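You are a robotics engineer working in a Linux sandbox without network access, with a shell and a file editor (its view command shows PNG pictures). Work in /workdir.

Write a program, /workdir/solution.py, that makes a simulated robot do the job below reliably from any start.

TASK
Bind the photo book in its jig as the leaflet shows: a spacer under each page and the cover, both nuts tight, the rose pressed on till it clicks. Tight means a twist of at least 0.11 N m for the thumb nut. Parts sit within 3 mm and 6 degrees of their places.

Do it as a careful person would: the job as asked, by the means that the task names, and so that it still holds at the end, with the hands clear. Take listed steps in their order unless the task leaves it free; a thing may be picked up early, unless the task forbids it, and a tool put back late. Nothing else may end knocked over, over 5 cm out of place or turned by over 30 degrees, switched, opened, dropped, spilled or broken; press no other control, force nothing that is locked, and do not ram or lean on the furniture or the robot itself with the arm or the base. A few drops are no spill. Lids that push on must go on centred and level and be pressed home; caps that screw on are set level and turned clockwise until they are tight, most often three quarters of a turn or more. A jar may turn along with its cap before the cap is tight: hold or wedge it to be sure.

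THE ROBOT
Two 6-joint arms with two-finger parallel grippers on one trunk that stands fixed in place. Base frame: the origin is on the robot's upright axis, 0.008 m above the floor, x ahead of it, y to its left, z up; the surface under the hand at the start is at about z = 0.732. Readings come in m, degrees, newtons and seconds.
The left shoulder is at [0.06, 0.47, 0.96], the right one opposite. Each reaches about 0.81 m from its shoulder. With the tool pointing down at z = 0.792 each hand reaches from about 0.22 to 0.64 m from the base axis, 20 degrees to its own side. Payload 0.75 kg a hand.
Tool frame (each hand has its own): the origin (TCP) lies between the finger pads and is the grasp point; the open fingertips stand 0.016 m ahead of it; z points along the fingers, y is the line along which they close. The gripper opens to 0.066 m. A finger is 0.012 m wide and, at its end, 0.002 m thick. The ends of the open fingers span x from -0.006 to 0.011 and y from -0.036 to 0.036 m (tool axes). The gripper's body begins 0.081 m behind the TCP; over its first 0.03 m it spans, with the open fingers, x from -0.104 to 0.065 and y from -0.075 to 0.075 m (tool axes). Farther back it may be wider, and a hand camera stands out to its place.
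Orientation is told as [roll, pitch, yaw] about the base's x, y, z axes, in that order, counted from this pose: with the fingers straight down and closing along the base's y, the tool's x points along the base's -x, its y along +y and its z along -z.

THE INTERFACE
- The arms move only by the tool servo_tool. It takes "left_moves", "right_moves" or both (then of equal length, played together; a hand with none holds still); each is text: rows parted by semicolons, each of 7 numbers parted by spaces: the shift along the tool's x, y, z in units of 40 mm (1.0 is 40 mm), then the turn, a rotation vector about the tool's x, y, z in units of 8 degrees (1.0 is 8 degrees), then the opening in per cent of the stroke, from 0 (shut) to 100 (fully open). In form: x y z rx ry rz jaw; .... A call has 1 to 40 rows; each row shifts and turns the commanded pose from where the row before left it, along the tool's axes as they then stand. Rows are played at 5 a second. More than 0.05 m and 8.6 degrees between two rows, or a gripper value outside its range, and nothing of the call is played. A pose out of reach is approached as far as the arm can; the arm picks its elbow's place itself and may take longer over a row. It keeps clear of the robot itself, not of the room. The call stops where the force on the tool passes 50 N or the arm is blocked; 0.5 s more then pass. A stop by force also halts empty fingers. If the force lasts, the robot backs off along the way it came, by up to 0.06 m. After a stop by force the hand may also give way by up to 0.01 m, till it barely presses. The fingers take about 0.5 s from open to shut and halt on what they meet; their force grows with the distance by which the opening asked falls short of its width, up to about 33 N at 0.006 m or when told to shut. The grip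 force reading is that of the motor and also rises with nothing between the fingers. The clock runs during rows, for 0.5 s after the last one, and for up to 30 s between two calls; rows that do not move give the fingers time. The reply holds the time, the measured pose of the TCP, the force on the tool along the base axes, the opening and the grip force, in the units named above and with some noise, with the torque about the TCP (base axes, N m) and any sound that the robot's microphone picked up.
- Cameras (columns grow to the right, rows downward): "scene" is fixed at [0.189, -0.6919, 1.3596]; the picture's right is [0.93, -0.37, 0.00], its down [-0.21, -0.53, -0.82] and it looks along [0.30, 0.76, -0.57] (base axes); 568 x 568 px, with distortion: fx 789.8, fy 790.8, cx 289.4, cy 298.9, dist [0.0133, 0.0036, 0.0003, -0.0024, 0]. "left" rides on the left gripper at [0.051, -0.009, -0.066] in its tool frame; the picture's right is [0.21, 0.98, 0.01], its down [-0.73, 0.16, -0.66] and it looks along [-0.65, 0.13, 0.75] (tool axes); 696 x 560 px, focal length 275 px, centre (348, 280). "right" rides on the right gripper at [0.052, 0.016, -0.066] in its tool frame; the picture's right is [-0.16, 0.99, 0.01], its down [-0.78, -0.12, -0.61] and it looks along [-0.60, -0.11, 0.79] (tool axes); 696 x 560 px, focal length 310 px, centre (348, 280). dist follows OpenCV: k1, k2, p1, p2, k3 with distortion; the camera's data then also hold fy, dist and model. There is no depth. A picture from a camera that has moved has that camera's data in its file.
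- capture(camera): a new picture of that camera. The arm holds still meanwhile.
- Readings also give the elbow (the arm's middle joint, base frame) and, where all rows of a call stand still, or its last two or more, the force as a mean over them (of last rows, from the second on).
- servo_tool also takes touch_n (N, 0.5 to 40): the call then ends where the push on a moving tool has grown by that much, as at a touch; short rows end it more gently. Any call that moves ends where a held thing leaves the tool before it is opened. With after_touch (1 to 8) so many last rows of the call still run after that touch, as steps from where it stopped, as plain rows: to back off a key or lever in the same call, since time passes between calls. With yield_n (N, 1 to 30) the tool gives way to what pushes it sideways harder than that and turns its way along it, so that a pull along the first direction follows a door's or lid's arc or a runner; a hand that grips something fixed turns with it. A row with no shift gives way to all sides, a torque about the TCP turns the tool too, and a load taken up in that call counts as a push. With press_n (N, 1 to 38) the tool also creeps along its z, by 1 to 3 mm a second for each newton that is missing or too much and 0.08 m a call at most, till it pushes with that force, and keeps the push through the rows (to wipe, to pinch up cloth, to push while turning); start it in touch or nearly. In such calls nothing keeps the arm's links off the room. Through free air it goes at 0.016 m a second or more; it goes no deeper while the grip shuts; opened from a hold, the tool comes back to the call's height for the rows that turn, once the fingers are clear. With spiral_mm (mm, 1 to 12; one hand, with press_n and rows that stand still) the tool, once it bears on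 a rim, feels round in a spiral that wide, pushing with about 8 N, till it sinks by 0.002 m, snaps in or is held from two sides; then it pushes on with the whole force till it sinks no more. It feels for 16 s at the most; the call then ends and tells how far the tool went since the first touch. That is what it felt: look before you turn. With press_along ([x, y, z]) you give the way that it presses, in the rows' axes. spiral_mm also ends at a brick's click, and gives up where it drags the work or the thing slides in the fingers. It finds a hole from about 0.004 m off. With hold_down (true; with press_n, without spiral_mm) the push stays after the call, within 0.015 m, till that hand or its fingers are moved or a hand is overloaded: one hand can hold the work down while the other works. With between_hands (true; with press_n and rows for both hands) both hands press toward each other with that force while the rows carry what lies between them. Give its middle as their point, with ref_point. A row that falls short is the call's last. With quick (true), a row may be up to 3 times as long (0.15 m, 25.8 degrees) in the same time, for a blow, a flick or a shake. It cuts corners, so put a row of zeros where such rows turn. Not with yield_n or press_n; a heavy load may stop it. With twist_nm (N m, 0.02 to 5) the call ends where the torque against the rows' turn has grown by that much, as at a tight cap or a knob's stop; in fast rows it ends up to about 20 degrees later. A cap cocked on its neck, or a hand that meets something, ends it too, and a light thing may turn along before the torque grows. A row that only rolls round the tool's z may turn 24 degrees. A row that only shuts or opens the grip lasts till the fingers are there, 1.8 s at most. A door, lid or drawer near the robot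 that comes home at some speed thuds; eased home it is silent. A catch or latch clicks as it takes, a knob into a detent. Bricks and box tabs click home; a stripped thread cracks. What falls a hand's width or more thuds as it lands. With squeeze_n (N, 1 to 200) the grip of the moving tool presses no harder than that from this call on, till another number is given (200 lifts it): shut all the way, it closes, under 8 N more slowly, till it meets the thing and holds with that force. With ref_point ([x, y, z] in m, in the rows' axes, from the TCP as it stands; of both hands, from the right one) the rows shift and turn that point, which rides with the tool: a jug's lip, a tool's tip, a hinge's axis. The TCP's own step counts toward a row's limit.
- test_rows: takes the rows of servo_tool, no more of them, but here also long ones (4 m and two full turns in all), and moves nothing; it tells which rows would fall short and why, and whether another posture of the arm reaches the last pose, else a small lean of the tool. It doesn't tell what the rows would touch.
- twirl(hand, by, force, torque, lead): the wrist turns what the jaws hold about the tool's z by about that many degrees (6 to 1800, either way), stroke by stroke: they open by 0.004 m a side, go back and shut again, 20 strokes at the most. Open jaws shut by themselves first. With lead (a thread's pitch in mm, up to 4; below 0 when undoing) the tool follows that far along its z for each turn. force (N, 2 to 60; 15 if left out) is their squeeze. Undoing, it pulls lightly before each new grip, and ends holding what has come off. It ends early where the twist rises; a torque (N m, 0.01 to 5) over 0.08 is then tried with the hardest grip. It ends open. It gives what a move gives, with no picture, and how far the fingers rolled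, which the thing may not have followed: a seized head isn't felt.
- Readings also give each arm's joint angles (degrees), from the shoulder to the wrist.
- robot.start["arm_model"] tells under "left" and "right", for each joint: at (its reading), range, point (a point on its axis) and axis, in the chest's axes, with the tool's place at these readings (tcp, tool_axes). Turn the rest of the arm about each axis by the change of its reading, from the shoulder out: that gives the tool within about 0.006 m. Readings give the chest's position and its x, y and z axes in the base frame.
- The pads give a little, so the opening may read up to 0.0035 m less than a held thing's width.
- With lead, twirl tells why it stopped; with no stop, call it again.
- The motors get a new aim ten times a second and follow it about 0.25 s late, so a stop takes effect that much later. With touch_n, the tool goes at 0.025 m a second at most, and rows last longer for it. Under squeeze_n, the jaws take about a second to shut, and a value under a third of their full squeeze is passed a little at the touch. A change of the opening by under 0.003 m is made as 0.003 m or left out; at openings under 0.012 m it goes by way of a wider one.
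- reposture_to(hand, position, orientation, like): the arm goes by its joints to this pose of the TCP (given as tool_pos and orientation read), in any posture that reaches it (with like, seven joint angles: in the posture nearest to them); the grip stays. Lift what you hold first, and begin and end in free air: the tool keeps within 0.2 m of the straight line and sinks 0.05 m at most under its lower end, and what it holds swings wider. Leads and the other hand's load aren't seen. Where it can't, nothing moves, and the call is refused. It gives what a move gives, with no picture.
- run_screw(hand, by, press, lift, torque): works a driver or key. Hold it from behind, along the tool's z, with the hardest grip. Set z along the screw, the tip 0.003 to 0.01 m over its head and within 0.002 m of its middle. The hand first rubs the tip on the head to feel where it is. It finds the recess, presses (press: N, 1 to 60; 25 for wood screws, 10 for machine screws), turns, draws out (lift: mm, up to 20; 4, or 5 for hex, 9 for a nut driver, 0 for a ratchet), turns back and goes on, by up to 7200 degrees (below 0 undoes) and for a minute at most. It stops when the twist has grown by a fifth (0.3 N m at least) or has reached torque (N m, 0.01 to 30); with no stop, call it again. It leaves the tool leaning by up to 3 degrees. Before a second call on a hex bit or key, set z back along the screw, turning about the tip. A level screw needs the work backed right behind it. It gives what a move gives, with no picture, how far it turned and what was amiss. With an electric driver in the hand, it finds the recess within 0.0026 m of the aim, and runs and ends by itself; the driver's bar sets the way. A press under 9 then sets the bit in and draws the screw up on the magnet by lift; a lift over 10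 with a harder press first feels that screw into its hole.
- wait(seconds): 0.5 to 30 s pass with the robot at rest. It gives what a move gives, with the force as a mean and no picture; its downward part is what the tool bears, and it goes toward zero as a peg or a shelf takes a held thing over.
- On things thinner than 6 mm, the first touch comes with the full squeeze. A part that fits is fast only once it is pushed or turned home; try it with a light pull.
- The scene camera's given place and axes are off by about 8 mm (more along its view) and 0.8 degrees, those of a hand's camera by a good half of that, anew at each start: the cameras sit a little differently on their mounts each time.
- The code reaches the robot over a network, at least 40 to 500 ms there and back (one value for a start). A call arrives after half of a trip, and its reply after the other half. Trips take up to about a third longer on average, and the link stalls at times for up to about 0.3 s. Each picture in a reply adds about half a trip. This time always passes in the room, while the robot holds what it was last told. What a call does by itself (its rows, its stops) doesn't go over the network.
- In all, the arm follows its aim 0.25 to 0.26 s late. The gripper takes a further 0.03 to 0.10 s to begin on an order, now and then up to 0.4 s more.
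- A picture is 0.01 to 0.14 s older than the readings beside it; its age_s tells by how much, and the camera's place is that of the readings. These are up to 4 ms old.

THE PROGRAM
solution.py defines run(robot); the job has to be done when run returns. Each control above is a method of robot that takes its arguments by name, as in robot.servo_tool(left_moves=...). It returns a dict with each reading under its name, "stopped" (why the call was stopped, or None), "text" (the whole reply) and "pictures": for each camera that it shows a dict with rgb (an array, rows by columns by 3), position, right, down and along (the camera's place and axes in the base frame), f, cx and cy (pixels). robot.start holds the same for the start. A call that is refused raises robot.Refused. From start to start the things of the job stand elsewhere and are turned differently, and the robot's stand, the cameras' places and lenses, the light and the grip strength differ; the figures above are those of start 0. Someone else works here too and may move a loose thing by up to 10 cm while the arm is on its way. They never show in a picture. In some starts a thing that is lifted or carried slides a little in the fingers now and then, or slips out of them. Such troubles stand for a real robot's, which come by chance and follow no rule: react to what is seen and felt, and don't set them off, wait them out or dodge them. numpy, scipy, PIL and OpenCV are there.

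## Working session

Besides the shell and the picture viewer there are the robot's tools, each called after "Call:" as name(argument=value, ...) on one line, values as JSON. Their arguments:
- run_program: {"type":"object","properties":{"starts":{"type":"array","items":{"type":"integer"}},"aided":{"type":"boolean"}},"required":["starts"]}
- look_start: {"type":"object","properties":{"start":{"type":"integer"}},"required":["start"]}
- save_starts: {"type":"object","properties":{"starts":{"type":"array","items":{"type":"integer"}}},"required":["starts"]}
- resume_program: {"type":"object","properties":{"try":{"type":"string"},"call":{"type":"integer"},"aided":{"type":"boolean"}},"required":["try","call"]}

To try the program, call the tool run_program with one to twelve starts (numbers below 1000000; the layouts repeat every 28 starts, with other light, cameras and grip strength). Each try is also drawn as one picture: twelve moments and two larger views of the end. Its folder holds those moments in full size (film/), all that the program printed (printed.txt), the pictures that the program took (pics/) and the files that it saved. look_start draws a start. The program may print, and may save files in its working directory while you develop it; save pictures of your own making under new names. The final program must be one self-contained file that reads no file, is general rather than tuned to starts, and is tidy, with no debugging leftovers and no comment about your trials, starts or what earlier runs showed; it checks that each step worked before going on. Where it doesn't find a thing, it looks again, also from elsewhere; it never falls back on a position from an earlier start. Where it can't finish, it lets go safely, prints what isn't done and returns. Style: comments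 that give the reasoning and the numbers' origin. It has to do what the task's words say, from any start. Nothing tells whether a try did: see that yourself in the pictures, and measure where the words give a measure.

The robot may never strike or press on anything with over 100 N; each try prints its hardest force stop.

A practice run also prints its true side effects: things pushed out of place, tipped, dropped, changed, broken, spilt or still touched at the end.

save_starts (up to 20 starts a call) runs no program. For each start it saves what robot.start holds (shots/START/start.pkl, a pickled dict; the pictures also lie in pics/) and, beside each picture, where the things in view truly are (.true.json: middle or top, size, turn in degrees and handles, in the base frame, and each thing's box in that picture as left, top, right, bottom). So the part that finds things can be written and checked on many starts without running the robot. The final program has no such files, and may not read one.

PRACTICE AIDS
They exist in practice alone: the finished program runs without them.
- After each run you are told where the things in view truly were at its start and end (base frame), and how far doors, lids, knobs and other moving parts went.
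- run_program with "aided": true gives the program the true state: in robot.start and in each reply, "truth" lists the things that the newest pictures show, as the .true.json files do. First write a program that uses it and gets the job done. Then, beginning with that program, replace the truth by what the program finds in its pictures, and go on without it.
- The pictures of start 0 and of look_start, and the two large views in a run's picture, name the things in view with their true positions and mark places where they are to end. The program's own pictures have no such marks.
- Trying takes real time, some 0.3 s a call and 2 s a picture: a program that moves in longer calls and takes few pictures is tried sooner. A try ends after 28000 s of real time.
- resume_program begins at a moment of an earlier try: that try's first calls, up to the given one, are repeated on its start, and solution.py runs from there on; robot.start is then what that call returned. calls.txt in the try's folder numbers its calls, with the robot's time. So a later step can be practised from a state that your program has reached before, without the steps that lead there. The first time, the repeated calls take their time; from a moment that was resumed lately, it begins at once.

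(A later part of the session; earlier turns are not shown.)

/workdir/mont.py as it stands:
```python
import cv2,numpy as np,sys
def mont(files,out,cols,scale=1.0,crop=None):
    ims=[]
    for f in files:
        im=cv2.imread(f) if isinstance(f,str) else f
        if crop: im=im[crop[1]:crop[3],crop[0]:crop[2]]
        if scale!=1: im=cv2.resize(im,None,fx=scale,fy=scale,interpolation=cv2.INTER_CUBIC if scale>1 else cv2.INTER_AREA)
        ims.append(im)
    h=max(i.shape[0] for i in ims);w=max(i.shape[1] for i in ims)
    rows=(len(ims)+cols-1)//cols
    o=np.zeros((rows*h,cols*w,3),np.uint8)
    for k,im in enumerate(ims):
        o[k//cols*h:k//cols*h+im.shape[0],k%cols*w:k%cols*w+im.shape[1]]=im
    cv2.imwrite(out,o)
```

```bash
cd /workdir && wc -l src/*.py && ls && cat build.sh && cat g.sh
```

```text
   181 src/a_kin.py
   168 src/b_view.py
   135 src/c_fit.py
   263 src/d_arm.py
    46 src/e_survey.py
    52 src/f_parts.py
   172 src/g_seek.py
   407 src/h_plan.py
   382 src/i_hand.py
    47 src/j_leaf.py
   210 src/k_job.py
  2063 total
__pycache__
an12.py
build.sh
cal
cal.lock
cal18.py
cal5.pkl
chk.py
dev.py
dist.py
e10.py
e11.py
e3.py
e4.py
e5.py
e6.py
e7.py
e8.py
e9.py
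ed.py
exp2.py
exp2r.py
fake.py
fing.py
fitk.py
g.sh
h.py
hy.py
hy2.py
hy3.py
hy4.py
inj.py
jigpx.py
kf.py
kf2.py
kin.py
lag.py
log.pkl
meas.py
mem.txt
mkstate.py
mont.py
o1
o2
pics
replay.py
res.py
runs
sfm.py
shots
simarm.py
sm.py
solution.py
src
src_bak21
src_bak31
src_bak32
src_bak33
st7.py
start0
state2.pkl
stiff.py
t.py
t2.py
t3.py
t4.py
t5.py
t6.py
t7.py
t8.py
t9.py
th.py
top.py
tq.py
tr.py
tw.py
v
#!/bin/bash
# build.sh [extra files]
cd /workdir; cat src/*.py "$@" > solution.py; python -m py_compile solution.py
grep 'TROUB\|ALSO\|cost\|MISS\|inspect\|RESEAT\|INJECT\|shove\|twist\|bench\|tighten' runs/$1/log.txt | tr -s ' ' | cut -c1-115
```

```bash
cd /workdir && cat src/h_plan.py
```

```text
# ---------------------------------------------------------------------------- planning

TILTS = np.arange(-10, 41, 5)           # beyond these the camera sees too little, or the housing is too low
NEVER = 1000                            # the cost of what cannot be done
AWKWARD = 40                            # the cost of a move that is likely to fail
TIGHTEST = 2.8                          # mm beside a finger: twice what the hand can be set to, and a little


def grip_pose(along, turn, tilt, depth):
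    """The tool in a part's frame, with its fingertips' lower corner at that depth below the top."""
    R = tool_axes(turn, tilt)
    corners = TIPS @ R.T
    share = 0.5 - 0.42 * np.clip(tilt / (20 * DEG), -1, 1)      # a leaning pad touches near one corner
    touch = corners[0] + share * (corners[1] - corners[0])
    return pose([along - touch[0], -touch[1], -depth - corners[:, 2].min()], R)


def grips(kind, scale):
    """The ways to hold a part, as tool poses in its frame, and what each costs.

    The first index runs over the turns under which the part looks the same. Best is a deep
    grip, near the middle, square to the part, and on a flat part tilted so that the camera is
    straight above it. Shallow, skewed and rolled grips each gain about two centimetres of reach.
    """
    mm = MM * scale
    if kind in ROUND:
        ways = [(grip_pose(0, 0, tilt * DEG, (THICKNESS[kind] - short) * mm), (tilt / 15) ** 2 + short - 2)
                for short in (2, 7) for tilt in (*TILTS[2:], 44, 48)]
    else:
        styles = list(product(range(-50, 51, 10), TILTS, [0], [0]))
        if kind in BOARDS:
            styles += [style for style in product((10, 40), (25, 35), (-12, 0, 12), (-7, 0, 7)) if any(style[2:])]
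        turns, depth = ([0], 3.2 * MM) if kind == "spacer" else ([0, np.pi], 2.8 * MM)
        ways = [(pose(R=rx(roll * DEG)) @ grip_pose(back * np.cos(turn) * mm, turn + skew * DEG, tilt * DEG,
                                                    depth + abs(roll * DEG) * WIDTH[kind] * mm / 2),
                 ((tilt - 20) / 13) ** 2 + ((back - 6) / 32) ** 4 + abs(skew) + abs(roll) * 1.5)
                for turn in turns for back, tilt, skew, roll in styles]
    twins = np.linspace(0, 2 * np.pi, 48 if kind in ROUND else 2 if kind == "spacer" else 1, endpoint=False)
    return np.array([pose(R=rz(a)) @ [G for G, _ in ways] for a in twins]), np.array([cost for _, cost in ways])


def finger_points(opening):
    """Points on both fingers, which widen from the tip up (slopes traced from pictures)."""
    return np.array([[x, side * (opening / MM / 2 + out * (2.6 + 0.44 * h)), 16.2 - h]
                     for h in (0, 2, 4, 7, 11, 16, 23, 31, 40, 50, 60) for x in np.linspace(-1.7 - 0.38 * h, 8.1 + 0.2 * h, 4)
                     for out in (0, 1) for side in SIDES]) * MM


def reach_cost(arm, tools, fine=False):
    """For an array of tool poses: each, and the pose at carrying height above it, has to be in reach.

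    A stretched arm is less exact, which counts all the more in fine work.
    """
    like = arm.chain.backward(pose([0.45, 0.1 * arm.sign, TABLE_GUESS], DOWN))
    q, above = (arm.chain.reading(raised(tools, h), like) for h in (0, 0.06))
    spare = np.minimum(room(q), room(above)) / DEG
    cramped = np.maximum(25 - arm.from_walls(tools) / MM, 0)
    stretched = np.maximum(STEADY_ELBOW - q[..., 2], 0) / ((3.5 if fine else 7) * DEG)
    return np.where((spare < 0) | (cramped > 30), NEVER, np.maximum(7 - spare, 0) ** 2 / 8 + cramped ** 2 / 16 + stretched ** 2)


def room_cost(spare):
    return np.where(spare < TIGHTEST, NEVER, np.maximum(7 - spare, 0) ** 3 / 4)


class Bench:
    """What lies where, as far as it is known."""

    COUNTS = {"page": 4, "cover": 1, "spacer": 5, "nut": 2, "rose": 1}

    def __init__(self, views, marks):
        middle = marks[(abs(marks[:, 2] - TABLE_GUESS - 0.013) < 0.03) & (abs(marks[:, 1]) < 0.3)]
        boards = find(views, "page", 0.97, np.median(middle[:, 2]), 5, lambda T: 0, scale_doubt=0.03)
        # The back board looks like a page, but for the posts that stand on it.
        posts = [Fit(nearest(views, b.T), Shape([], POSTS), b.T, b.scale, [1e-4] * 7, (1,)).quality for b in boards]
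        if max(posts, default=0) < 0.65:
            raise Trouble("the back board with its posts was not found")
        self.book = self.seat = levelled(boards[np.argmax(posts)].T)
        self.scale = np.median([b.scale for b in boards])
        self.mm = MM * self.scale
        self.table = self.book[2, 3] - 3 * self.mm
        self.bound, self.loose = [Part("back", self.book)], []
        self.grid = level_grid(*BENCH, 2 * MM, self.table)
        self.spare = self.map_mat(views)
        for kind in self.COUNTS:
            self.update(views, kind)
        self.from_rails = self.map_rails(views)
        self.rests = [p.T for p in self.loose if p.kind in BOARDS and lean(p.T) < 3 * DEG]

    def at(self, x, y, z):
        """A pose in the book, from nominal mm."""
        return self.book @ pose(np.array([x, y, z]) * self.mm)

    def outline(self, part):
        return put(part.T, SHAPES[part.kind].rows[:, :3] * self.mm)

    @property
    def board(self):
        """The book's topmost board."""
        return [p for p in self.bound if p.kind in BOARDS][-1]

    @property
    def bare_posts(self):
        return SIDES[sum(p.kind == "nut" for p in self.bound):]

    def hide_all_above(self, part, view):
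        for other in self.bound[self.bound.index(part) + 1:]:
            view.hide(self.outline(other))

    def place(self, kind):
        """Where the next part of a kind comes to rest when it is set on."""
        top = THICKNESS[kind] + ROUND.get(kind, 0)
        if kind == "rose":
            return levelled(self.board.T) @ pose(np.array([0, PEG_Y, top]) * self.mm)
        if kind == "nut":
            return self.at(HOLE_X * self.bare_posts[0], HOLE_Y, self.height + top)
        return self.at(0, HOLE_Y * (kind == "spacer"), self.height + top)

    def in_place(self, part):
        """The task allows 3 mm and 6 degrees."""
        off = gap(self.place(part.kind), part.T)
        if part.kind in ROUND:          # on the tip will do, since it is pressed down afterwards
            return not part.lost and norm(off[:2]) < 3 * MM and abs(off[2]) < 4.5 * MM
        turned, tipped = wrap(heading(part.T) - heading(self.book)), lean(part.T)
        if part.kind == "spacer":       # it fits either way round, and is too narrow to show a roll
            turned, tipped = np.sin(turned), part.T[2, 0]
        return not part.lost and norm(off[:3]) < 3 * MM and np.hypot(turned, tipped) < 6 * DEG

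    def on_book(self, part):
        return np.all(abs((inv(self.book) @ part.T)[:2, 3]) < [0.06, 0.035])

    def bind(self, part):
        """Counts a part as one of the book's. A flat one's height follows from the stack, better than from a picture."""
        if part.kind not in ROUND:
            part.T = pose([*part.T[:2, 3], self.place(part.kind)[2, 3]], rz(heading(part.T)))
        self.loose.remove(part)
        self.bound.append(part)

    def proud(self, part):
        """How far a nut or the rose stands above its seat on the cover."""
        return part.T[2, 3] - self.at(0, 0, self.height + THICKNESS[part.kind])[2, 3]

    def shift_book(self, T):
        for part in self.bound:
            part.T = T @ inv(self.book) @ part.T
        self.book = T

    def book_seated(self):
        """The book has about 1.5 mm of play in the jig; on one of the jig's corners it leans by 3 degrees or more."""
        off = gap(self.seat, self.book)
        return norm(off[:2]) < 7 * MM and off[2] < 3.5 * MM and lean(self.book) < 2 * DEG and abs(off[5]) < 5 * DEG

    def with_stack(self, names):
        """A copy of the bench as it will be once these parts are on the book."""
        future = deepcopy(self)
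        future.loose = [p for p in self.loose if p.kind in ROUND]
        for name in names:
            future.bound.append(Part(name, future.place(kind_of(name))))
        return future

    def update(self, views, kind, height=12 * MM, guesses=()):
        """Notes the loose parts of a kind that the pictures show at about that height above the mat."""
        def doubt(T):
            """Other jobs' things lie off the mat; and but on the book, a part rests on the mat or a rail."""
            foot = (put(T, SHAPES[kind].rows[:, :3] * [1, 1, 0] * self.mm - UP * THICKNESS[kind] * self.mm)[:, 2].min() - self.table) / MM
            highest = 50 if norm(gap(self.book, T)[:2]) < 0.07 else 4 if lean(T) > 17 * DEG else 15
            ring = T[:3, 3] + [far * rz(a)[0] for a in range(12) for far in (0.03, 0.06)]
            return 0.3 * (not -6 < foot < highest) + 0.15 * (np.mean(self.read(self.spare, ring) > 0) < 0.1 and kind in ROUND)

        alike = [p for p in self.bound if p.kind == kind or (p.kind, kind) == ("back", "page")]
        left = self.COUNTS[kind] - sum(p.kind == kind for p in alike)
        fits = find(views, kind, self.scale, self.table + height, left,
                    lambda T: 1 if any(overlap(kind, p.T, T) for p in alike) else doubt(T), guesses)
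        for fit in fits[::-1]:
            unique = self.COUNTS.get(fit.name, 1) == 1
            known = [p for p in self.loose if p.name == fit.name and (unique or overlap(kind, p.T, fit.T))]
            part = known[0] if known else Part(fit.name, fit.T)
            part.T, part.lost = self.stood(kind, fit.T), False
            self.loose = [p for p in self.loose if p not in known] + [part]

    def stood(self, kind, T):
        """A strip shows its roll poorly, and a round part its lean and height: what is nearly level is so."""
        top = self.table + THICKNESS[kind] * self.mm
        if kind == "spacer" and abs(T[2, 1]) < 7 * DEG:
            return T @ pose(R=rx(-T[2, 1]))
        if kind not in ROUND:
            return T
        return pose([T[0, 3], T[1, 3], top if abs(T[2, 3] - top) < 4 * MM else T[2, 3]])

    def map_mat(self, views):
        """How far each spot of the mat is from anything. The mat is the plain area round the jig."""
        edges, seen = zip(*(level_edges(view, self.grid) for view in views))
        seen = np.sum(seen, 0)
        plain = (np.sum(np.abs(edges) > 0.45, 0) < 0.45 * seen) & (seen > 2)
        areas, _ = ndimage.label(ndimage.binary_opening(plain, iterations=3))
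        round_jig = areas[(norm(self.grid - self.book[:3, 3]) < 0.14) & (areas > 0)]
        return ndimage.distance_transform_edt(np.isin(areas, round_jig)) * 2 * MM

    def map_rails(self, views):
        """How far each spot is from the rests, whose wood is much redder than the mat."""
        wood = count = 0
        for view in views:
            pixels = view.pixels(self.grid + UP * RAIL_TOP * MM)
            seen = view.sees(pixels) & (norm(view.T[:3, 3] - self.grid) < 2 * (view.T[2, 3] - self.table))
            warmth, mat = np.log(sample(view.rgb, pixels) + 8.0) @ [1, 0, -1], seen & (self.spare > 8 * MM)
            if mat.any():
                wood, count = wood + (seen & (warmth > np.median(warmth[mat]) + 0.25)), count + seen
        wood = (wood > 0.6 * count) & (self.distances(JIG, self.book) > 6)
        for part in self.loose + self.bound:
            wood &= self.distances(SHAPES[part.kind], part.T) > (8 if part.kind in ROUND else 3)
        # The gaps where spacers hide the rails are closed.
        wood = ndimage.distance_transform_edt(ndimage.distance_transform_edt(~wood) < 12) >= 12
        return ndimage.distance_transform_edt(~wood) * 2 * MM - MM

    def distances(self, shape, T):
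        """How far (mm) each spot of the mat is from a shape."""
        return shape.distance(put(inv(levelled(T)), self.grid) / self.mm)

    def read(self, chart, points):
        """A map's values under these points."""
        return ndimage.map_coordinates(chart, np.moveaxis((points - self.grid[0, 0]) / (2 * MM), -1, 0)[:2], order=0)

    def spots(self, part):
        """Poses in which a part can be put down: on bare mat, or a board on a rest that is free."""
        half = np.array([LENGTH[part.kind], WIDTH[part.kind]]) * self.mm / 2
        outline = np.array([[x * half[0], y * half[1], 0] for x in np.linspace(-1, 1, 13) for y in np.linspace(-1, 1, 7)])
        places = self.grid[::5, ::5][self.spare[::5, ::5] > max(half[1], 22 * MM)] + UP * THICKNESS[part.kind] * self.mm
        free = self.spare > 4 * MM
        others = [p for p in self.loose if p is not part]
        for other in others:
            free &= self.distances(SHAPES[other.kind], other.T) > (22 if part.kind in ROUND else 10)
        found = []
        for turn in [0] if part.kind in ROUND else np.arange(0, 180 if part.kind == "spacer" else 360, 15) * DEG:
            found += [pose(p, rz(turn)) for p in places[self.read(free, places[:, None] + outline @ rz(turn).T).all(1)]]
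        found = [found[i] for i in np.random.default_rng(0).permutation(len(found))[:500]]
        for T in self.rests if part.kind in BOARDS else []:
            if all(SHAPES[p.kind].distance(put(inv(p.T) @ T, outline) / self.mm).min() > 5 for p in others):
                found += [levelled(T), levelled(T) @ pose(R=rz(np.pi))]
        return np.reshape(found, (-1, 4, 4))

    def clearance(self, part, tools, at_book=False, opening=None):
        """For an array of tool poses: the room (mm) between other things and a hand that is shut on the part."""
        things = [(SHAPES[p.kind], p.T) for p in self.loose + ([] if at_book else self.bound) if p is not part]
        things.append((JIG, self.seat))
        fingers = finger_points(WIDTH[part.kind] * self.mm if opening is None else opening)
        fingers = fingers @ tools[..., :3, :3].swapaxes(-1, -2) + tools[..., None, :3, 3]
        least = np.full(fingers.shape[:-1], 20.0)
        for shape, T in things:
            outline = put(T, shape.rows[:, :3] * self.mm)
            near = np.all((fingers > outline.min(0) - [0.02, 0.02, 1]) & (fingers < outline.max(0) + 0.02), -1)
            least[near] = np.minimum(least[near], shape.distance(put(inv(T), fingers[near]) / self.mm) * self.scale)
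        # Rails, and whatever held the fingers up before, are not known well enough to forbid a grip.
        height = (fingers[..., 2] - self.table) / MM
        beside_rails = (height < RAIL_TOP + 2) & (height.min(-1, keepdims=True) < RAIL_TOP - 2)
        vague = [np.where(beside_rails, self.read(self.from_rails, fingers), 1)] + [norm(fingers - s) / 2 for s in part.snags]
        least = np.minimum(least, np.maximum(np.min(vague, 0) / MM, TIGHTEST)) * (height > -4.5)
        # Where the mat is not bare, the body has to pass over the book, the rests (17 mm high
        # with their boards) and, farther out, the things of other jobs (up to 35 mm).
        standing = self.bound[:1] + self.bound[-3:] + [p for p in self.loose if p.kind in ROUND]
        tops = np.vstack([self.outline(p)[::3] for p in standing])
        tops = (tops - tools[..., None, :3, 3]) @ tools[..., :3, :3]
        faces = np.unique(ConvexHull(BODY).equations.round(5), axis=0)
        over_book = (tops @ faces[:, :3].T + faces[:, 3]).max(-1).min(-1) / MM - 2
        body = BODY @ tools[..., :3, :3].swapaxes(-1, -2) + tools[..., None, :3, 3]
        ground = np.select([self.read(self.spare, body) > 20 * MM, norm(body[..., :2] - self.book[:2, 3]) < 0.28], [1, 17], 35)
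        over_rest = (body[..., 2] - self.table) / MM - ground
        return np.min([least.min(-1), over_book, over_rest.min(-1)], 0)

    @property
    def height(self):
        """Of the stack on the back board, in nominal mm."""
        return sum(THICKNESS[p.kind] for p in self.bound[1:] if p.kind not in ROUND)


class Move:
    """The cheapest next move toward a goal: an arm, a grip, and where the part is to go.

    Often no single grip is in reach both at the part and at the book, as for a page that lies
    the wrong way round at the far side. Then the part is put down on the way, once or twice,
    and stop is True. Costs are tables over arms and grips.
    """

    STOP = 12           # what putting a part down is worth, against awkward grips

    def __init__(self, bench, arms, part, goal, dice, must_stop=False):
        G, own = grips(part.kind, bench.scale)
        whole_book = part in bench.bound
        if whole_book:                  # it is taken squarely, and down to its back board
            G, own = raised(G[:, own < 10], 0.4 * MM - bench.height * bench.mm), own[own < 10]

        def costs(T):
            table = np.array([reach_cost(arm, T @ G, T is goal) for arm in arms])
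            usable = table.min(0) < NEVER
            table[:, usable] += room_cost(bench.clearance(part, T @ G[usable], T is goal or whole_book))
            return table

        taking, leaving = costs(part.T) + NEVER * part.leans, costs(goal)
        first = taking.min(1) + own + dice.random((len(arms), len(own))) * 2 * part.mishaps     # vary what failed
        last = leaving.min(1) + own
        total, self.to, self.stop = first + last + NEVER * must_stop, goal, False
        may_pay = first.min() + self.STOP + 2 * last.min() < min(total.min(), NEVER)
        spots = bench.spots(part) if may_pay and not whole_book else []
        if len(spots):
            there = np.stack([reach_cost(arm, spots[:, None, None] @ G[::1 + len(G) // 12]).min(1) for arm in arms], 1) + own
            onward = self.STOP + (there + last).min((1, 2))
            last = np.minimum(last, (there + onward[:, None, None]).min(0))
            for k in np.argsort((first + there).min((1, 2)) + (there + last).min((1, 2)))[np.arange(12) ** 2 % len(spots)]:
                exact = costs(spots[k])
                via = first + exact.min(1) + own + self.STOP + (exact.min(1) + own + last).min()
                if via.min() < total.min():
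                    total, self.to, self.stop, leaving = via, spots[k], True, exact
        a, g = np.unravel_index(total.argmin(), total.shape)
        self.part, self.arm, self.cost = part, arms[a], total[a, g]
        self.grip = G[taking[a, :, g].argmin(), g]
        # Of the turns under which the part looks the same, the one that suits the arm there.
        self.twin = G[leaving[a, :, g].argmin(), g] @ inv(self.grip)


class Shove:
    """How a spacer that no grip fits is freed: an arm, the hand's first pose, and its shift.

    One that leans on a rail is pinched by an end and drawn off it. One that lies against a
    neighbour is pushed lengthwise with the fingertips, until its end stands out by two fingers' width.
    """

    def __init__(self, bench, arms, part):
        self.part, self.opening = part, (24 if part.leans else 3) * MM
        level = levelled(part.T @ pose(-UP * THICKNESS["spacer"] / 2 * bench.mm))
        level[2, 3] = bench.table
        ways = []
        for end, turn, tilt in product(SIDES, (0, np.pi), TILTS[:7] * DEG):
            if part.leans:
                tool = level @ grip_pose(end * 44 * bench.mm, turn, tilt, -2 * MM)
                shift, later = level[:3, 1] * -np.sign(part.T[2, 1]) * 14 * MM, 0
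            else:
                top = put(part.T, [end * 55 * bench.mm, 0, 0])[2] - bench.table
                tool = level @ grip_pose(end * (55 * bench.mm + 13 * MM), turn, tilt, -max(top - 8 * MM, MM))
                shift = level[:3, 0] * -end * 32 * MM
                ends = np.array([grip_pose(x * bench.mm, 0, 0, 3 * MM) for x in (-46, 46)])
                later = room_cost(bench.clearance(part, pose(shift * 0.75) @ part.T @ ends)).min()
            tools = np.array([pose(share * shift) @ tool for share in (0, 0.5, 1)])
            cost = later + room_cost(bench.clearance(part, tools, opening=self.opening).min() + 2) + (tilt / (10 * DEG)) ** 2
            ways += [(cost + reach_cost(arm, tools).max(), arm, tool, shift) for arm in arms]
        self.cost, self.arm, self.tool, self.shift = min(ways, key=lambda w: w[0])
        self.cost += 2 * Move.STOP * (1 + part.shoves)


class Drag:
    """How a board that no grip fits is slid sideways under the fingertips: as for a Shove.

    It is taken a little too far and then back, which leaves a finger's room to any neighbour
    that it meets. On a rest it goes toward the neighbours, or it would run off the rails.
    """

    TOO_FAR = 10 * MM

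    def __init__(self, bench, arms, part):
        self.part, level, ways = part, levelled(part.T), []
        G, own = grips(part.kind, bench.scale)

        def ahead(poses, side):
            """How far on that side (m) the poses lie that are in the board's way."""
            places = put(inv(level), np.reshape(poses, (-1, 4, 4))[:, :3, 3]) * side
            return places[(abs(places[:, 0]) < 0.06) & (abs(places[:, 1] - 0.12) < 0.09), 1]

        for side, far in product(SIDES, np.array([2, 12, 25]) * MM):
            way, point = level[:3, 1] * side, np.array([0, 17 * side, 10])
            # If one drag is not enough, each further one counts as a stop does.
            later = min(k * Move.STOP + (reach_cost(arm, pose((k + 1) * far * way) @ part.T @ G) + own).min()
                        for k in range(4) for arm in arms)
            between = ahead([p.T for p in bench.loose + bench.bound], side).min(initial=1) - WIDTH[part.kind] * bench.mm
            pushing = max(far + self.TOO_FAR - between, 0) / MM
            falls = part.T[2, 3] > bench.table + RAIL_TOP * MM and not len(ahead(bench.rests, side))
            top = (point - UP * SHAPES[part.kind].distance(point)) * bench.mm
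            tools = pose(put(part.T, top)) @ [[grip_pose(0, turn * DEG, tilt * DEG, 0) for tilt in TILTS] for turn in range(0, 360, 30)]
            ends = np.array([tools, pose((far + self.TOO_FAR) * way) @ tools])
            for arm in arms:
                cost = (reach_cost(arm, ends) + room_cost(bench.clearance(part, tools, opening=0))).max(0) + (TILTS / 15) ** 2
                ways.append((cost.min() + later + pushing + NEVER * falls, arm, tools.reshape(-1, 4, 4)[cost.argmin()], far * way))
        self.cost, self.arm, self.tool, self.shift = min(ways, key=lambda w: w[0])
        self.cost += 2 * Move.STOP * (1 + part.shoves)


class Stroke:
    """How a nut on its post is turned: an arm, a grip, and the headings that a stroke runs between.

    An upright hand only rolls. For a far post it has to lean, and swings round the post as far
    as the arm reaches. It leans camera down, so that the wrist is in the middle of its range.
    """

    def __init__(self, bench, arms, nut):
        headings, ways = np.arange(0, 720, 5) * DEG, []
        for tilt in np.arange(0, 41, 5):
            grip = grip_pose(-TIPS[:, 0].mean() * (tilt == 0), 0, -tilt * DEG, 9 * bench.mm)
            tools = np.array([pose(nut.T[:3, 3], rz(h)) for h in headings]) @ grip
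            clear = bench.clearance(nut, tools) > 1.5
            for arm in arms:
                q = np.array([arm.chain.reading(T) for T in tools])
                steady = (room(q) > 2 * DEG) & (q[:, 2] > STEADY_ELBOW - 9 * DEG)
                for run in ndimage.find_objects(ndimage.label(clear & steady & (arm.from_walls(tools) > 15 * MM))[0]):
                    last, first = headings[run][[0, -1]]
                    ways.append((300 * DEG / (first - last + DEG) + (tilt / 15) ** 2, arm, grip, first, last))
        cost, self.arm, self.grip, self.first, self.last = min(ways, key=lambda w: w[0], default=[NEVER] * 5)
        if cost > 20:
            raise Trouble("no arm reaches far enough to turn the nut")
```

```bash
cd /workdir && cat src/k_job.py; cat t3.py
```

```text
# --------------------------------------------------------------------------------- job

class Job:
    """Takes the steps in order, and after any trouble looks how things stand and tries again."""

    def __init__(self, robot):
        self.arms = [Arm(robot, side) for side in ("right", "left")]
        self.bench, self.hands = None, {}
        self.dice = np.random.default_rng(0)

    def persist(self, step, *about, tries=7):
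        for _ in range(tries):
            try:
                return step(*about)
            except (Trouble, np.linalg.LinAlgError) as trouble:
                print(f"Looking again, since {trouble}.")
                log('  TROUBLE',step.__name__,trouble) #DBG
                self.recover()
        raise Trouble(f"{tries} tries at it failed")

    def recover(self):
        """Gets both hands empty and aloft; what one still holds goes back where it came from."""
        for hand in self.hands.values():
            for remedy in (hand.release, hand.rise, hand.put_back) * 2:
                try:
                    remedy()
                except Trouble as trouble:
                    print(f"Also, {trouble}.")
                    log('  ALSO',trouble) #DBG

    def use(self, arm):
        for other in self.arms:
            if other is not arm:
                park(other)
        return self.hands[arm]

    def get_bearings(self):
        """Calibrates the arms, finds the parts, and returns the pages' order."""
        views = survey(self.arms, self.dice)
        self.bench = Bench(views, calibrate([arm.chain for arm in self.arms], views))
        self.hands = {arm: Hand(arm, self.bench) for arm in self.arms}
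        for arm in self.arms[::-1]:
            self.use(arm)
            views.append(look_at_leaflet(arm, self.bench))
        keep(self,views) #DBG
        order, plane = read_leaflet(views, self.bench)
        for arm in self.arms:
            arm.leaflet = plane
        return order

    def look_round(self, spot):
        """Close pictures of a spot from several sides, by the nearer arm."""
        arm = min(self.arms, key=lambda a: norm(a.chain.shoulder - spot))
        self.use(arm)
        arm.jaw = STROKE
        views = []
        for dx, dy, yaw in ((-0.05, 0, -20), (0, 0.05, -90), (0.03, -0.02, -130), (-0.02, -0.05, -70)):
            x, y = spot[:2] + [dx, dy * arm.sign] + self.dice.normal(size=2) * 0.01
            views.append(look_at(arm, x, y, yaw, 25, 0.17 + self.bench.table - TABLE_GUESS, self.bench.book[0, 3] + 0.07))
        for v in views: snap(v,'round') #DBG
        return views

    def search(self, name):
        """The loose parts of that name. A lost one is sought where it was, then over the whole bench."""
        bench = self.bench

        def parts():
            return [p for p in bench.loose if p.name == name]

        def seek(views):
            for height in {12, bench.height + 12}:      # on a rest or the mat, or fallen on the book
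                bench.update(views, kind_of(name), height * MM, [p.T for p in parts()])

        for part in parts():
            if part.lost:
                seek(self.inspect() if bench.on_book(part) else self.look_round(part.T[:3, 3]))
        bench.loose = [p for p in bench.loose if not (p.lost and p.name == name)]
        if not parts():
            seek(survey(self.arms, self.dice))
        return parts()

    def inspect(self):
        """Pictures of the book from several sides. If they show it out of its jig, it is first put back."""
        bench, board = self.bench, self.bench.board
        in_book = pose(UP * sum(THICKNESS[p.kind] for p in bench.bound[1:bench.bound.index(board) + 1]) * bench.mm)
        for _ in range(4):
            views = self.look_round(board.T[:3, 3])
            of_board = deepcopy(views)
            for view in of_board:
                bench.hide_all_above(board, view)
            fit = refit(of_board, board.kind, board.T, bench.scale, [3, 3, 2, 2, 2, 6])
            log('  inspect',gap(board.T,fit.T)/U,'q%.2f'%fit.quality,'seat',gap(bench.seat,fit.T@inv(in_book))/U) #DBG
            if fit.quality < LEAST_QUALITY[board.kind]:
                return views            # a loose part covers it
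            board.T, board.snags = bench.book @ in_book, board.snags[-2:]
            bench.shift_book(fit.T @ inv(in_book))
            if bench.book_seated():
                bench.shift_book(levelled(bench.book))
                return views
            move = Move(bench, self.arms, board, bench.seat @ in_book, self.dice)
            log('  RESEAT cost %.1f'%move.cost) #DBG
            if move.cost >= NEVER:
                return views            # a loose part is in the way
            hand = self.use(move.arm)
            hand.pick(board, move.grip)
            hand.put_down(move.to, measure=False)
        raise Trouble("the book does not go back into its jig")

    def clear_ground(self, stack):
        """Fetches a nut or the rose from behind the jig, where the stack would later bar the way."""
        future = self.bench.with_stack(stack)
        for name in ROUND:
            for part in self.search(name):
                if Move(future, self.arms, part, future.place(name), self.dice).cost > AWKWARD:
                    move = Move(self.bench, self.arms, part, future.place(name), self.dice, must_stop=True)
                    if move.cost < NEVER:
                        self.carry_out(move)

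    def loosen(self, name, cost):
        """Shoves a flat part of that name, if that promises more than a move at this cost."""
        def best(parts):
            plans = [(Shove if name == "spacer" else Drag)(self.bench, self.arms, p) for p in parts]
            return min((plan for plan in plans if plan.cost < min(cost, NEVER)), key=lambda plan: plan.cost, default=None)

        if name in ROUND or cost < AWKWARD or not best(self.search(name)):
            return False
        for part in self.search(name):
            part.lost = True            # they may have shifted as their neighbours were taken
        if plan := best(self.search(name)):
            log('shove',name,plan.arm.side,'cost %.1f'%plan.cost,plan.part.leans,plan.part.T[:3,3]/MM,plan.shift/MM) #DBG
            plan.part.shoves += 1
            hand = self.use(plan.arm)
            (hand.shove if name == "spacer" else hand.drag)(plan)
        return True

    def mount(self, name):
        """Brings a part to its place on the book, putting it down on the way if need be."""
        bench = self.bench
        for _ in range(6):
            parts = self.search(name)
            for part in filter(bench.in_place, parts):
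                bench.bind(part)
                return part
            if not parts:
                raise Trouble(f"no {name} part is to be seen")
            # A book that has left its jig can only be put back once nothing lies on it.
            move = min((Move(bench, self.arms, p, bench.place(p.kind), self.dice, bench.on_book(p) and not bench.book_seated())
                        for p in list(filter(bench.on_book, parts)) or parts), key=lambda m: m.cost)
            if self.loosen(name, move.cost):
                continue
            if move.cost >= NEVER:
                move.part.lost = True
                raise Trouble(f"no hand can take the {name} part as it seems to lie")
            self.carry_out(move)
        raise Trouble(f"the {name} part does not sit in its place")

    def carry_out(self, move):
        log(move.part.name,move.arm.side,'cost %.1f'%move.cost,'STOP'*move.stop,move.part.T[:3,3]/MM,'tilt %.0f'%(180-lean(move.grip)/DEG),'u %.0f'%(move.grip[0,3]/MM),'t',move.arm.reply['t']) #DBG
        hand = self.use(move.arm)
        if not move.stop and not (self.bench.book_seated() and hand.see_book(hand.look_over_posts(move.to @ move.twin @ move.grip))):
            self.inspect()
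            self.use(move.arm)
        move.part.mishaps += 1
        hand.pick(move.part, move.grip)
        hand.hold = hand.hold @ inv(move.twin)
        if move.stop:
            hand.put_down(move.to)
            move.part.mishaps = 0
        else:
            hand.thread()

    def tighten(self, nut):
        self.inspect()
        stroke = Stroke(self.bench, self.arms, nut)
        log('tighten',stroke.arm.side,'tilt %.0f'%(180-lean(stroke.grip)/DEG),'span %.0f'%((stroke.first-stroke.last)/DEG),'t',stroke.arm.reply['t']) #DBG
        twist = self.use(stroke.arm).turn_nut(nut, stroke)
        log('  twist %.3f proud %.2f'%(twist,self.bench.proud(nut)/MM)) #DBG
        if twist < TIGHT + TWIST_DOUBT or self.bench.proud(nut) > 2 * MM:
            raise Trouble("the nut is not tight on the cover")

    def press(self, rose):
        arm = min(self.arms, key=lambda a: norm(a.T[:3, 3] - rose.T[:3, 3]))
        self.use(arm).press_rose(rose)
        log('  rose proud %.2f'%(self.bench.proud(rose)/MM)) #DBG
        if "snap" not in arm.heard:
            raise Trouble("the rose has not clicked")


def run(robot):
    job, todo = Job(robot), ["the whole book"]
    try:
        order = job.persist(job.get_bearings, tries=3)
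        todo = [name for board in order + ["cover"] for name in ("spacer", board)] + ["nut", "nut", "rose"]
        job.persist(job.clear_ground, todo[:-2])
        while todo:
            save(job,todo) #DBG
            part = job.persist(job.mount, todo[0])
            if part.kind in ROUND:
                job.persist(job.tighten if part.kind == "nut" else job.press, part, tries=4)
            todo.pop(0)
        job.persist(job.inspect)
        print("The book is bound: both nuts are tight and the rose has clicked.")
    except Trouble as trouble:
        print(f"Not done: {', '.join(todo)} ({trouble}).")
    for arm in job.arms:
        try:
            park(arm)
        except Trouble as trouble:
            print(f"Not parked: {trouble}.")

from dev import *
def plan(B,A,show=print):
    o='';names=['spacer','pink','spacer','blue','spacer','yellow','spacer','green','spacer','cover','nut','nut','rose'];dice=np.random.default_rng(0)
    F=B.with_stack(names[:11])
    for p in F.loose:
        c=Move(F,A,p,F.place(p.kind),dice).cost
        if c>40: m=Move(B,A,p,F.place(p.kind),dice,True);o+=' early(%.0f)%s%.0f'%(c,p.name[0],m.cost);p.T=m.to
    for name in names:
        k=kind_of(name);goal=B.place(k);o+=' '+name[0]
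        for n in range(5):
            ms=[Move(B,A,p,goal,dice) for p in B.loose if p.name==name]
            if not ms: o+='?';break
            m=min(ms,key=lambda m:m.cost)
            if k=='spacer' and m.cost>40:
                s=min([Shove(B,A,p) for p in B.loose if p.name==name],key=lambda m:m.cost);o+='(%.0f)shove%s%.0f t%.0f '%(m.cost,s.arm.side[0].upper(),s.cost,180-lean(s.tool)/DEG)
                s.part.T=pose(s.shift*.75)@s.part.T
                if s.part.leans: s.part.T=levelled(pose(s.shift*.5)@s.part.T);s.part.T[2,3]=B.table+.004
                continue
            if k in BOARDS and m.cost>40:
                s=Drag(B,A,m.part)
                if s.cost<min(m.cost,NEVER):
                    o+='(%.0f)drag%s%.0f t%.0f %s'%(m.cost,s.arm.side[0].upper(),s.cost,180-lean(s.tool)/DEG,s.shift/MM);s.part.T=pose(s.shift)@s.part.T;s.part.shoves+=1
                    for p in B.loose:
                        while p is not s.part and p.kind in BOARDS and SHAPES[p.kind].distance(put(inv(p.T),B.outline(s.part))/B.mm).min()<10: p.T=pose(s.shift/10)@p.T
                    continue
            o+='%s%.0f'%(m.arm.side[0].upper(),m.cost)
            if m.stop and m.cost<NEVER: m.part.T=m.to@m.twin;o+='>'
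            else: B.loose.remove(m.part);break
        B.bound.append(Part(name,goal))
    return o
if __name__=='__main__':
  for i in map(int,sys.argv[2:]):
    t=time.time()
    if sys.argv[1]=='new':
        ch,V,X=cal(i);B=Bench(V,X)
        pickle.dump(dict(B.__dict__,loose=[(p.name,p.T) for p in B.loose],bound=[(p.name,p.T) for p in B.bound],errors=[c.errors for c in ch]),open(f'cal/bench{i}.pkl','wb'))
    else: ch,V=loadviews(f'cal/{i}.pkl');B=bench(i)
    print(f'{i:2d} {len(B.loose)} %.0fs'%(time.time()-t),plan(B,fakearms(ch)),flush=True)
```

```bash
cd /workdir && cat dev.py | head -120; cat h.py
```

```text
import glob,pickle,time,sys,os,json
for _f in sorted(glob.glob('/workdir/src/*.py')): exec(compile(open(_f).read(),_f,'exec'))
from mont import mont
np.set_printoptions(suppress=True,linewidth=200,precision=2)
def show(e): return f'dq {e[:6]/DEG} m {e[6:9]/MM} {e[9:12]/DEG} sag {e[12:15]/DEG} sh {e[15:]/MM}'
def load5():
    st=pickle.load(open('shots/0/start.pkl','rb'));ch={s:Chain(st,s) for s in('right','left')}
    A=pickle.load(open('runs/005_start0/log.pkl','rb'))
    return ch,[View(ch[l[1]],l[3]['pictures'][l[1]],l[2][l[1]+'_opening']) for l in A if l[0]=='cap'],[l[1] for l in A if l[0]=='other']
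def flat(v,T,lo,hi,res=.125*MM,z=0,grid=10,gamma=1):
    g=level_grid(np.array(lo)*MM,np.array(hi)*MM,res,z*MM).transpose(1,0,2)
    o=np.ascontiguousarray((255*(sample(v.rgb,v.pixels(put(T,g)),cv2.INTER_CUBIC)[...,::-1]/255)**gamma).astype(np.uint8))
    if grid:
        for x in range(-200,200,grid):
            for y in range(-200,200,grid):
                p=(int(round((x-lo[0])*MM/res)),int(round((y-lo[1])*MM/res)));cv2.drawMarker(o,p,(255,0,0) if x*y else (0,0,255),0,7)
    return o
def plot(series,out,w=1100,h=170):
    ims=[]
    for name,Y,rng in series:
        im=np.full((h,w,3),255,np.uint8);Y=np.array(Y).reshape(len(Y),-1)
        cv2.line(im,(0,h//2),(w,h//2),(200,200,200));cv2.line(im,(0,0),(w,0),(0,0,0))
        for k in range(Y.shape[1]):
            p=np.c_[np.linspace(5,w-5,len(Y)),h/2-Y[:,k]/rng*h/2].astype(np.int32);col=[(0,0,255),(0,160,0),(255,0,0),(0,0,0),(200,0,200),(0,180,180)][k]
            cv2.polylines(im,[p],False,col,1,cv2.LINE_AA)
            for x in p: cv2.circle(im,tuple(int(i) for i in x),2,col,-1)
        cv2.putText(im,f'{name} +-{rng}',(5,15),0,.5,(0,0,0));ims.append(im)
    cv2.imwrite(out,np.vstack(ims))
def loadviews(path):
    cs,vs=pickle.load(open(path,'rb'));ch=[]
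    for d in cs:
        c=Chain.__new__(Chain);c.__dict__.update(d);c.errors=np.r_[c.errors,np.zeros(18)][:18];ch.append(c)
    V=[]
    for d in vs:
        v=View.__new__(View);v.__dict__.update(d);v.chain=ch[d['chain']];V.append(v)
    return ch,V
def crops(V,p,half=.08,size=300,n=10,draw=None):
    o=[]
    p=np.array(p,float)
    for v in sorted([v for v in V if v.sees(v.pixels(p[None]))[0]],key=lambda v:norm(v.T[:3,3]-p))[:n]:
        c=v.pixels(p);r=half*v.f/put(inv(v.T),p)[2];s=size/2/r
        M=np.array([[s,0,size/2-s*c[0]],[0,s,size/2-s*c[1]]]);im=cv2.warpAffine(v.rgb[...,::-1],M,(size,size),flags=cv2.INTER_CUBIC)
        for P in (draw or []):
            for x in v.pixels(P)@M[:,:2].T+M[:,2]: cv2.circle(im,tuple((x*8).round().astype(int).tolist()),6,(0,255,0),-1,cv2.LINE_AA,3)
        o.append(im)
    return o
def cal(i):
    ch,V=loadviews(f'cal/{i}.pkl')
    for v in V: v.place(gap(v.chain.camera(v.q),v.T))
    return ch,V,np.load(f'cal/X{i}.npy')
U=np.array([MM]*3+[DEG]*3)
def log(*a): print(*a)
def fakearms(ch,B=None):
    A=[]
    for c,s in zip(ch,('right','left')):
        a=Arm.__new__(Arm);a.chain=c;a.side=s;a.sign=1 if s=='left' else -1;a.leaflet=np.array([-1,0,0,1.]);A.append(a)
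    return A
def bench(i):
    B=Bench.__new__(Bench);B.__dict__.update(pickle.load(open(f'cal/bench{i}.pkl','rb')))
    B.loose=[Part(*p) for p in B.loose];B.bound=[Part(*p) for p in B.bound];return B
def loadsnap(f):
    d,name,Ts,scale=pickle.load(open(f,'rb'));v=View.__new__(View);v.__dict__.update(d);c=Chain.__new__(Chain);c.__dict__.update(d['chain']);v.chain=c;v.place();return v,name,Ts,scale
def tile(o,c,out='v/a.png'):
    o=list(o)+[np.zeros_like(o[0])]*(-len(o)%c);cv2.imwrite(out,np.vstack([np.hstack(o[i:i+c]) for i in range(0,len(o),c)]))
def mk(c,d): o=c.__new__(c);o.__dict__.update(d);return o
def rd(r): return glob.glob(f'/workdir/runs/{r}')[0]
def runviews(r):
    ch,V=loadviews(rd(r)+'/views.pkl')
    for v in V: v.place(gap(v.chain.camera(v.q),v.T))
    return V
def runstate(r,n):
    b,A,todo,c=pickle.load(open(rd(r)+'/at%02d.pkl'%n,'rb'));B=mk(Bench,b);B.loose=[mk(Part,p) for p in B.loose];B.bound=[mk(Part,p) for p in B.bound]
    return B,[mk(Arm,dict(d,chain=mk(Chain,c),slack=mk(Slack,s))) for d,c,s in A]
def snap(*a): pass

import pickle,os,time
T0=time.time();LIMIT=130*60
np.set_printoptions(suppress=True,linewidth=200,precision=2)
U=np.array([MM]*3+[DEG]*3)
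LOG=open('log.txt','w')
def log(*a): print('%3d'%NSNAP[0],*a,file=LOG,flush=True)
NSNAP=[0]
def snap(v,name,things=(),scale=1):
    im=cv2.resize(v.rgb[...,::-1],None,fx=1.5,fy=1.5,interpolation=cv2.INTER_CUBIC)
    for sh,T in things:
        r=sh.edges(put(inv(T),v.T[:3,3])/MM/scale);px=v.pixels(put(T,r[:,:3]*MM*scale))
        for x in (px[v.sees(px)]+.5)*1.5-.5: cv2.circle(im,tuple((x*8).round().astype(int).tolist()),7,(0,255,0),-1,cv2.LINE_AA,3)
    cv2.putText(im,f'{NSNAP[0]} {name}',(5,25),0,.9,(0,0,255),2)
    cv2.imwrite(f's{NSNAP[0]:03d}.jpg',im);pickle.dump((dict(v.__dict__,chain=v.chain.__dict__,field=None),name,[T for _,T in things],scale),open(f's{NSNAP[0]:03d}.pkl','wb'));log('        #',NSNAP[0]) if 0 else 0;NSNAP[0]+=1
CALLS=[0]
def keep(job,views):
    ch=[a.chain for a in job.arms]
    pickle.dump(([c.__dict__ for c in ch],[dict(v.__dict__,chain=ch.index(v.chain),field=None,free=None) for v in views]),open('views.pkl','wb'))
    B=job.bench;log('bench',B.book[:3,3]/MM,'%.1f'%(heading(B.book)/DEG),'scale %.3f'%B.scale,len(B.loose))
    for p in B.loose: log('   ',p.name,p.T[:3,3]/MM,'%.0f %.0f'%(heading(p.T)/DEG,lean(p.T)/DEG))
def save(job,todo):
    B=job.bench;name='at%02d'%(13-len(todo));log('SAVED',name,'call',CALLS[0],'t',max(a.reply['t'] for a in job.arms))
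    pickle.dump((dict(B.__dict__,loose=[p.__dict__ for p in B.loose],bound=[p.__dict__ for p in B.bound]),[(dict(a.__dict__,robot=None,chain=None,slack=None,reply={k:v for k,v in a.reply.items() if k!='pictures'}),a.chain.__dict__,a.slack.__dict__) for a in job.arms],list(todo),CALLS[0]),open(name+'.pkl','wb'))
def mk(c,d): o=c.__new__(c);o.__dict__.update(d);return o
def restore(robot,path):
    b,A,todo,CALLS[0]=pickle.load(open(path,'rb'));B=mk(Bench,b);B.loose=[mk(Part,p) for p in B.loose];B.bound=[mk(Part,p) for p in B.bound]
    arms=[mk(Arm,dict(d,robot=robot,chain=mk(Chain,c),slack=mk(Slack,s))) for d,c,s in A]
    return mk(Job,dict(arms=arms,bench=B,hands={a:Hand(a,B) for a in arms},dice=np.random.default_rng(0))),todo
def state(a): r=a.reply;return 'op %.1f gf %.1f F %s M %s'%(a.opening/MM,r[a.side+'_grip_force'],r[a.side+'_contact_force'],r[a.side+'_torque'])
TRACE=[]
_play=Arm.play
def play(self,poses,**k):
    if os.path.exists('/workdir/STOP') or time.time()-T0>LIMIT: dump();raise SystemExit('dev time limit')
    try: _play(self,poses,**k)
    finally:
        TRACE.append(dict(side=self.side,cmd=self.command.copy(),aim=self.aim,q=self.q.copy(),n=len(poses),x=self.slack.x.copy(),reply={a:b for a,b in self.reply.items() if a not in('pictures','truth')}))
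        if len(TRACE)%50==0: dump()
def dump(): pickle.dump(TRACE,open('trace.pkl','wb'))
Arm.play=play
import atexit;atexit.register(dump)
def truth(robot,side,name,near):
    r=robot.capture(camera=side);t=[t for t in r.get('truth',[]) if name in t['name']]
    if not t: return None
    t=min(t,key=lambda t:norm(np.array(t['centre'])-near));return t['centre'],t['yaw'],t['tilt'],t['foot_top_z']
def extra(r):
    return [l for l in r['text'].split('\n') if not l.startswith(('t:','left','right','chest'))]

import fcntl,ctypes
def trim(): ctypes.CDLL('libc.so.6').malloc_trim(0)
_calibrate=calibrate
def calibrate(*a):
    with open('/workdir/cal.lock','w') as f:
        try: return _calibrate(*a)
        finally: trim()
_save=save
def save(*a): _save(*a);trim()
```

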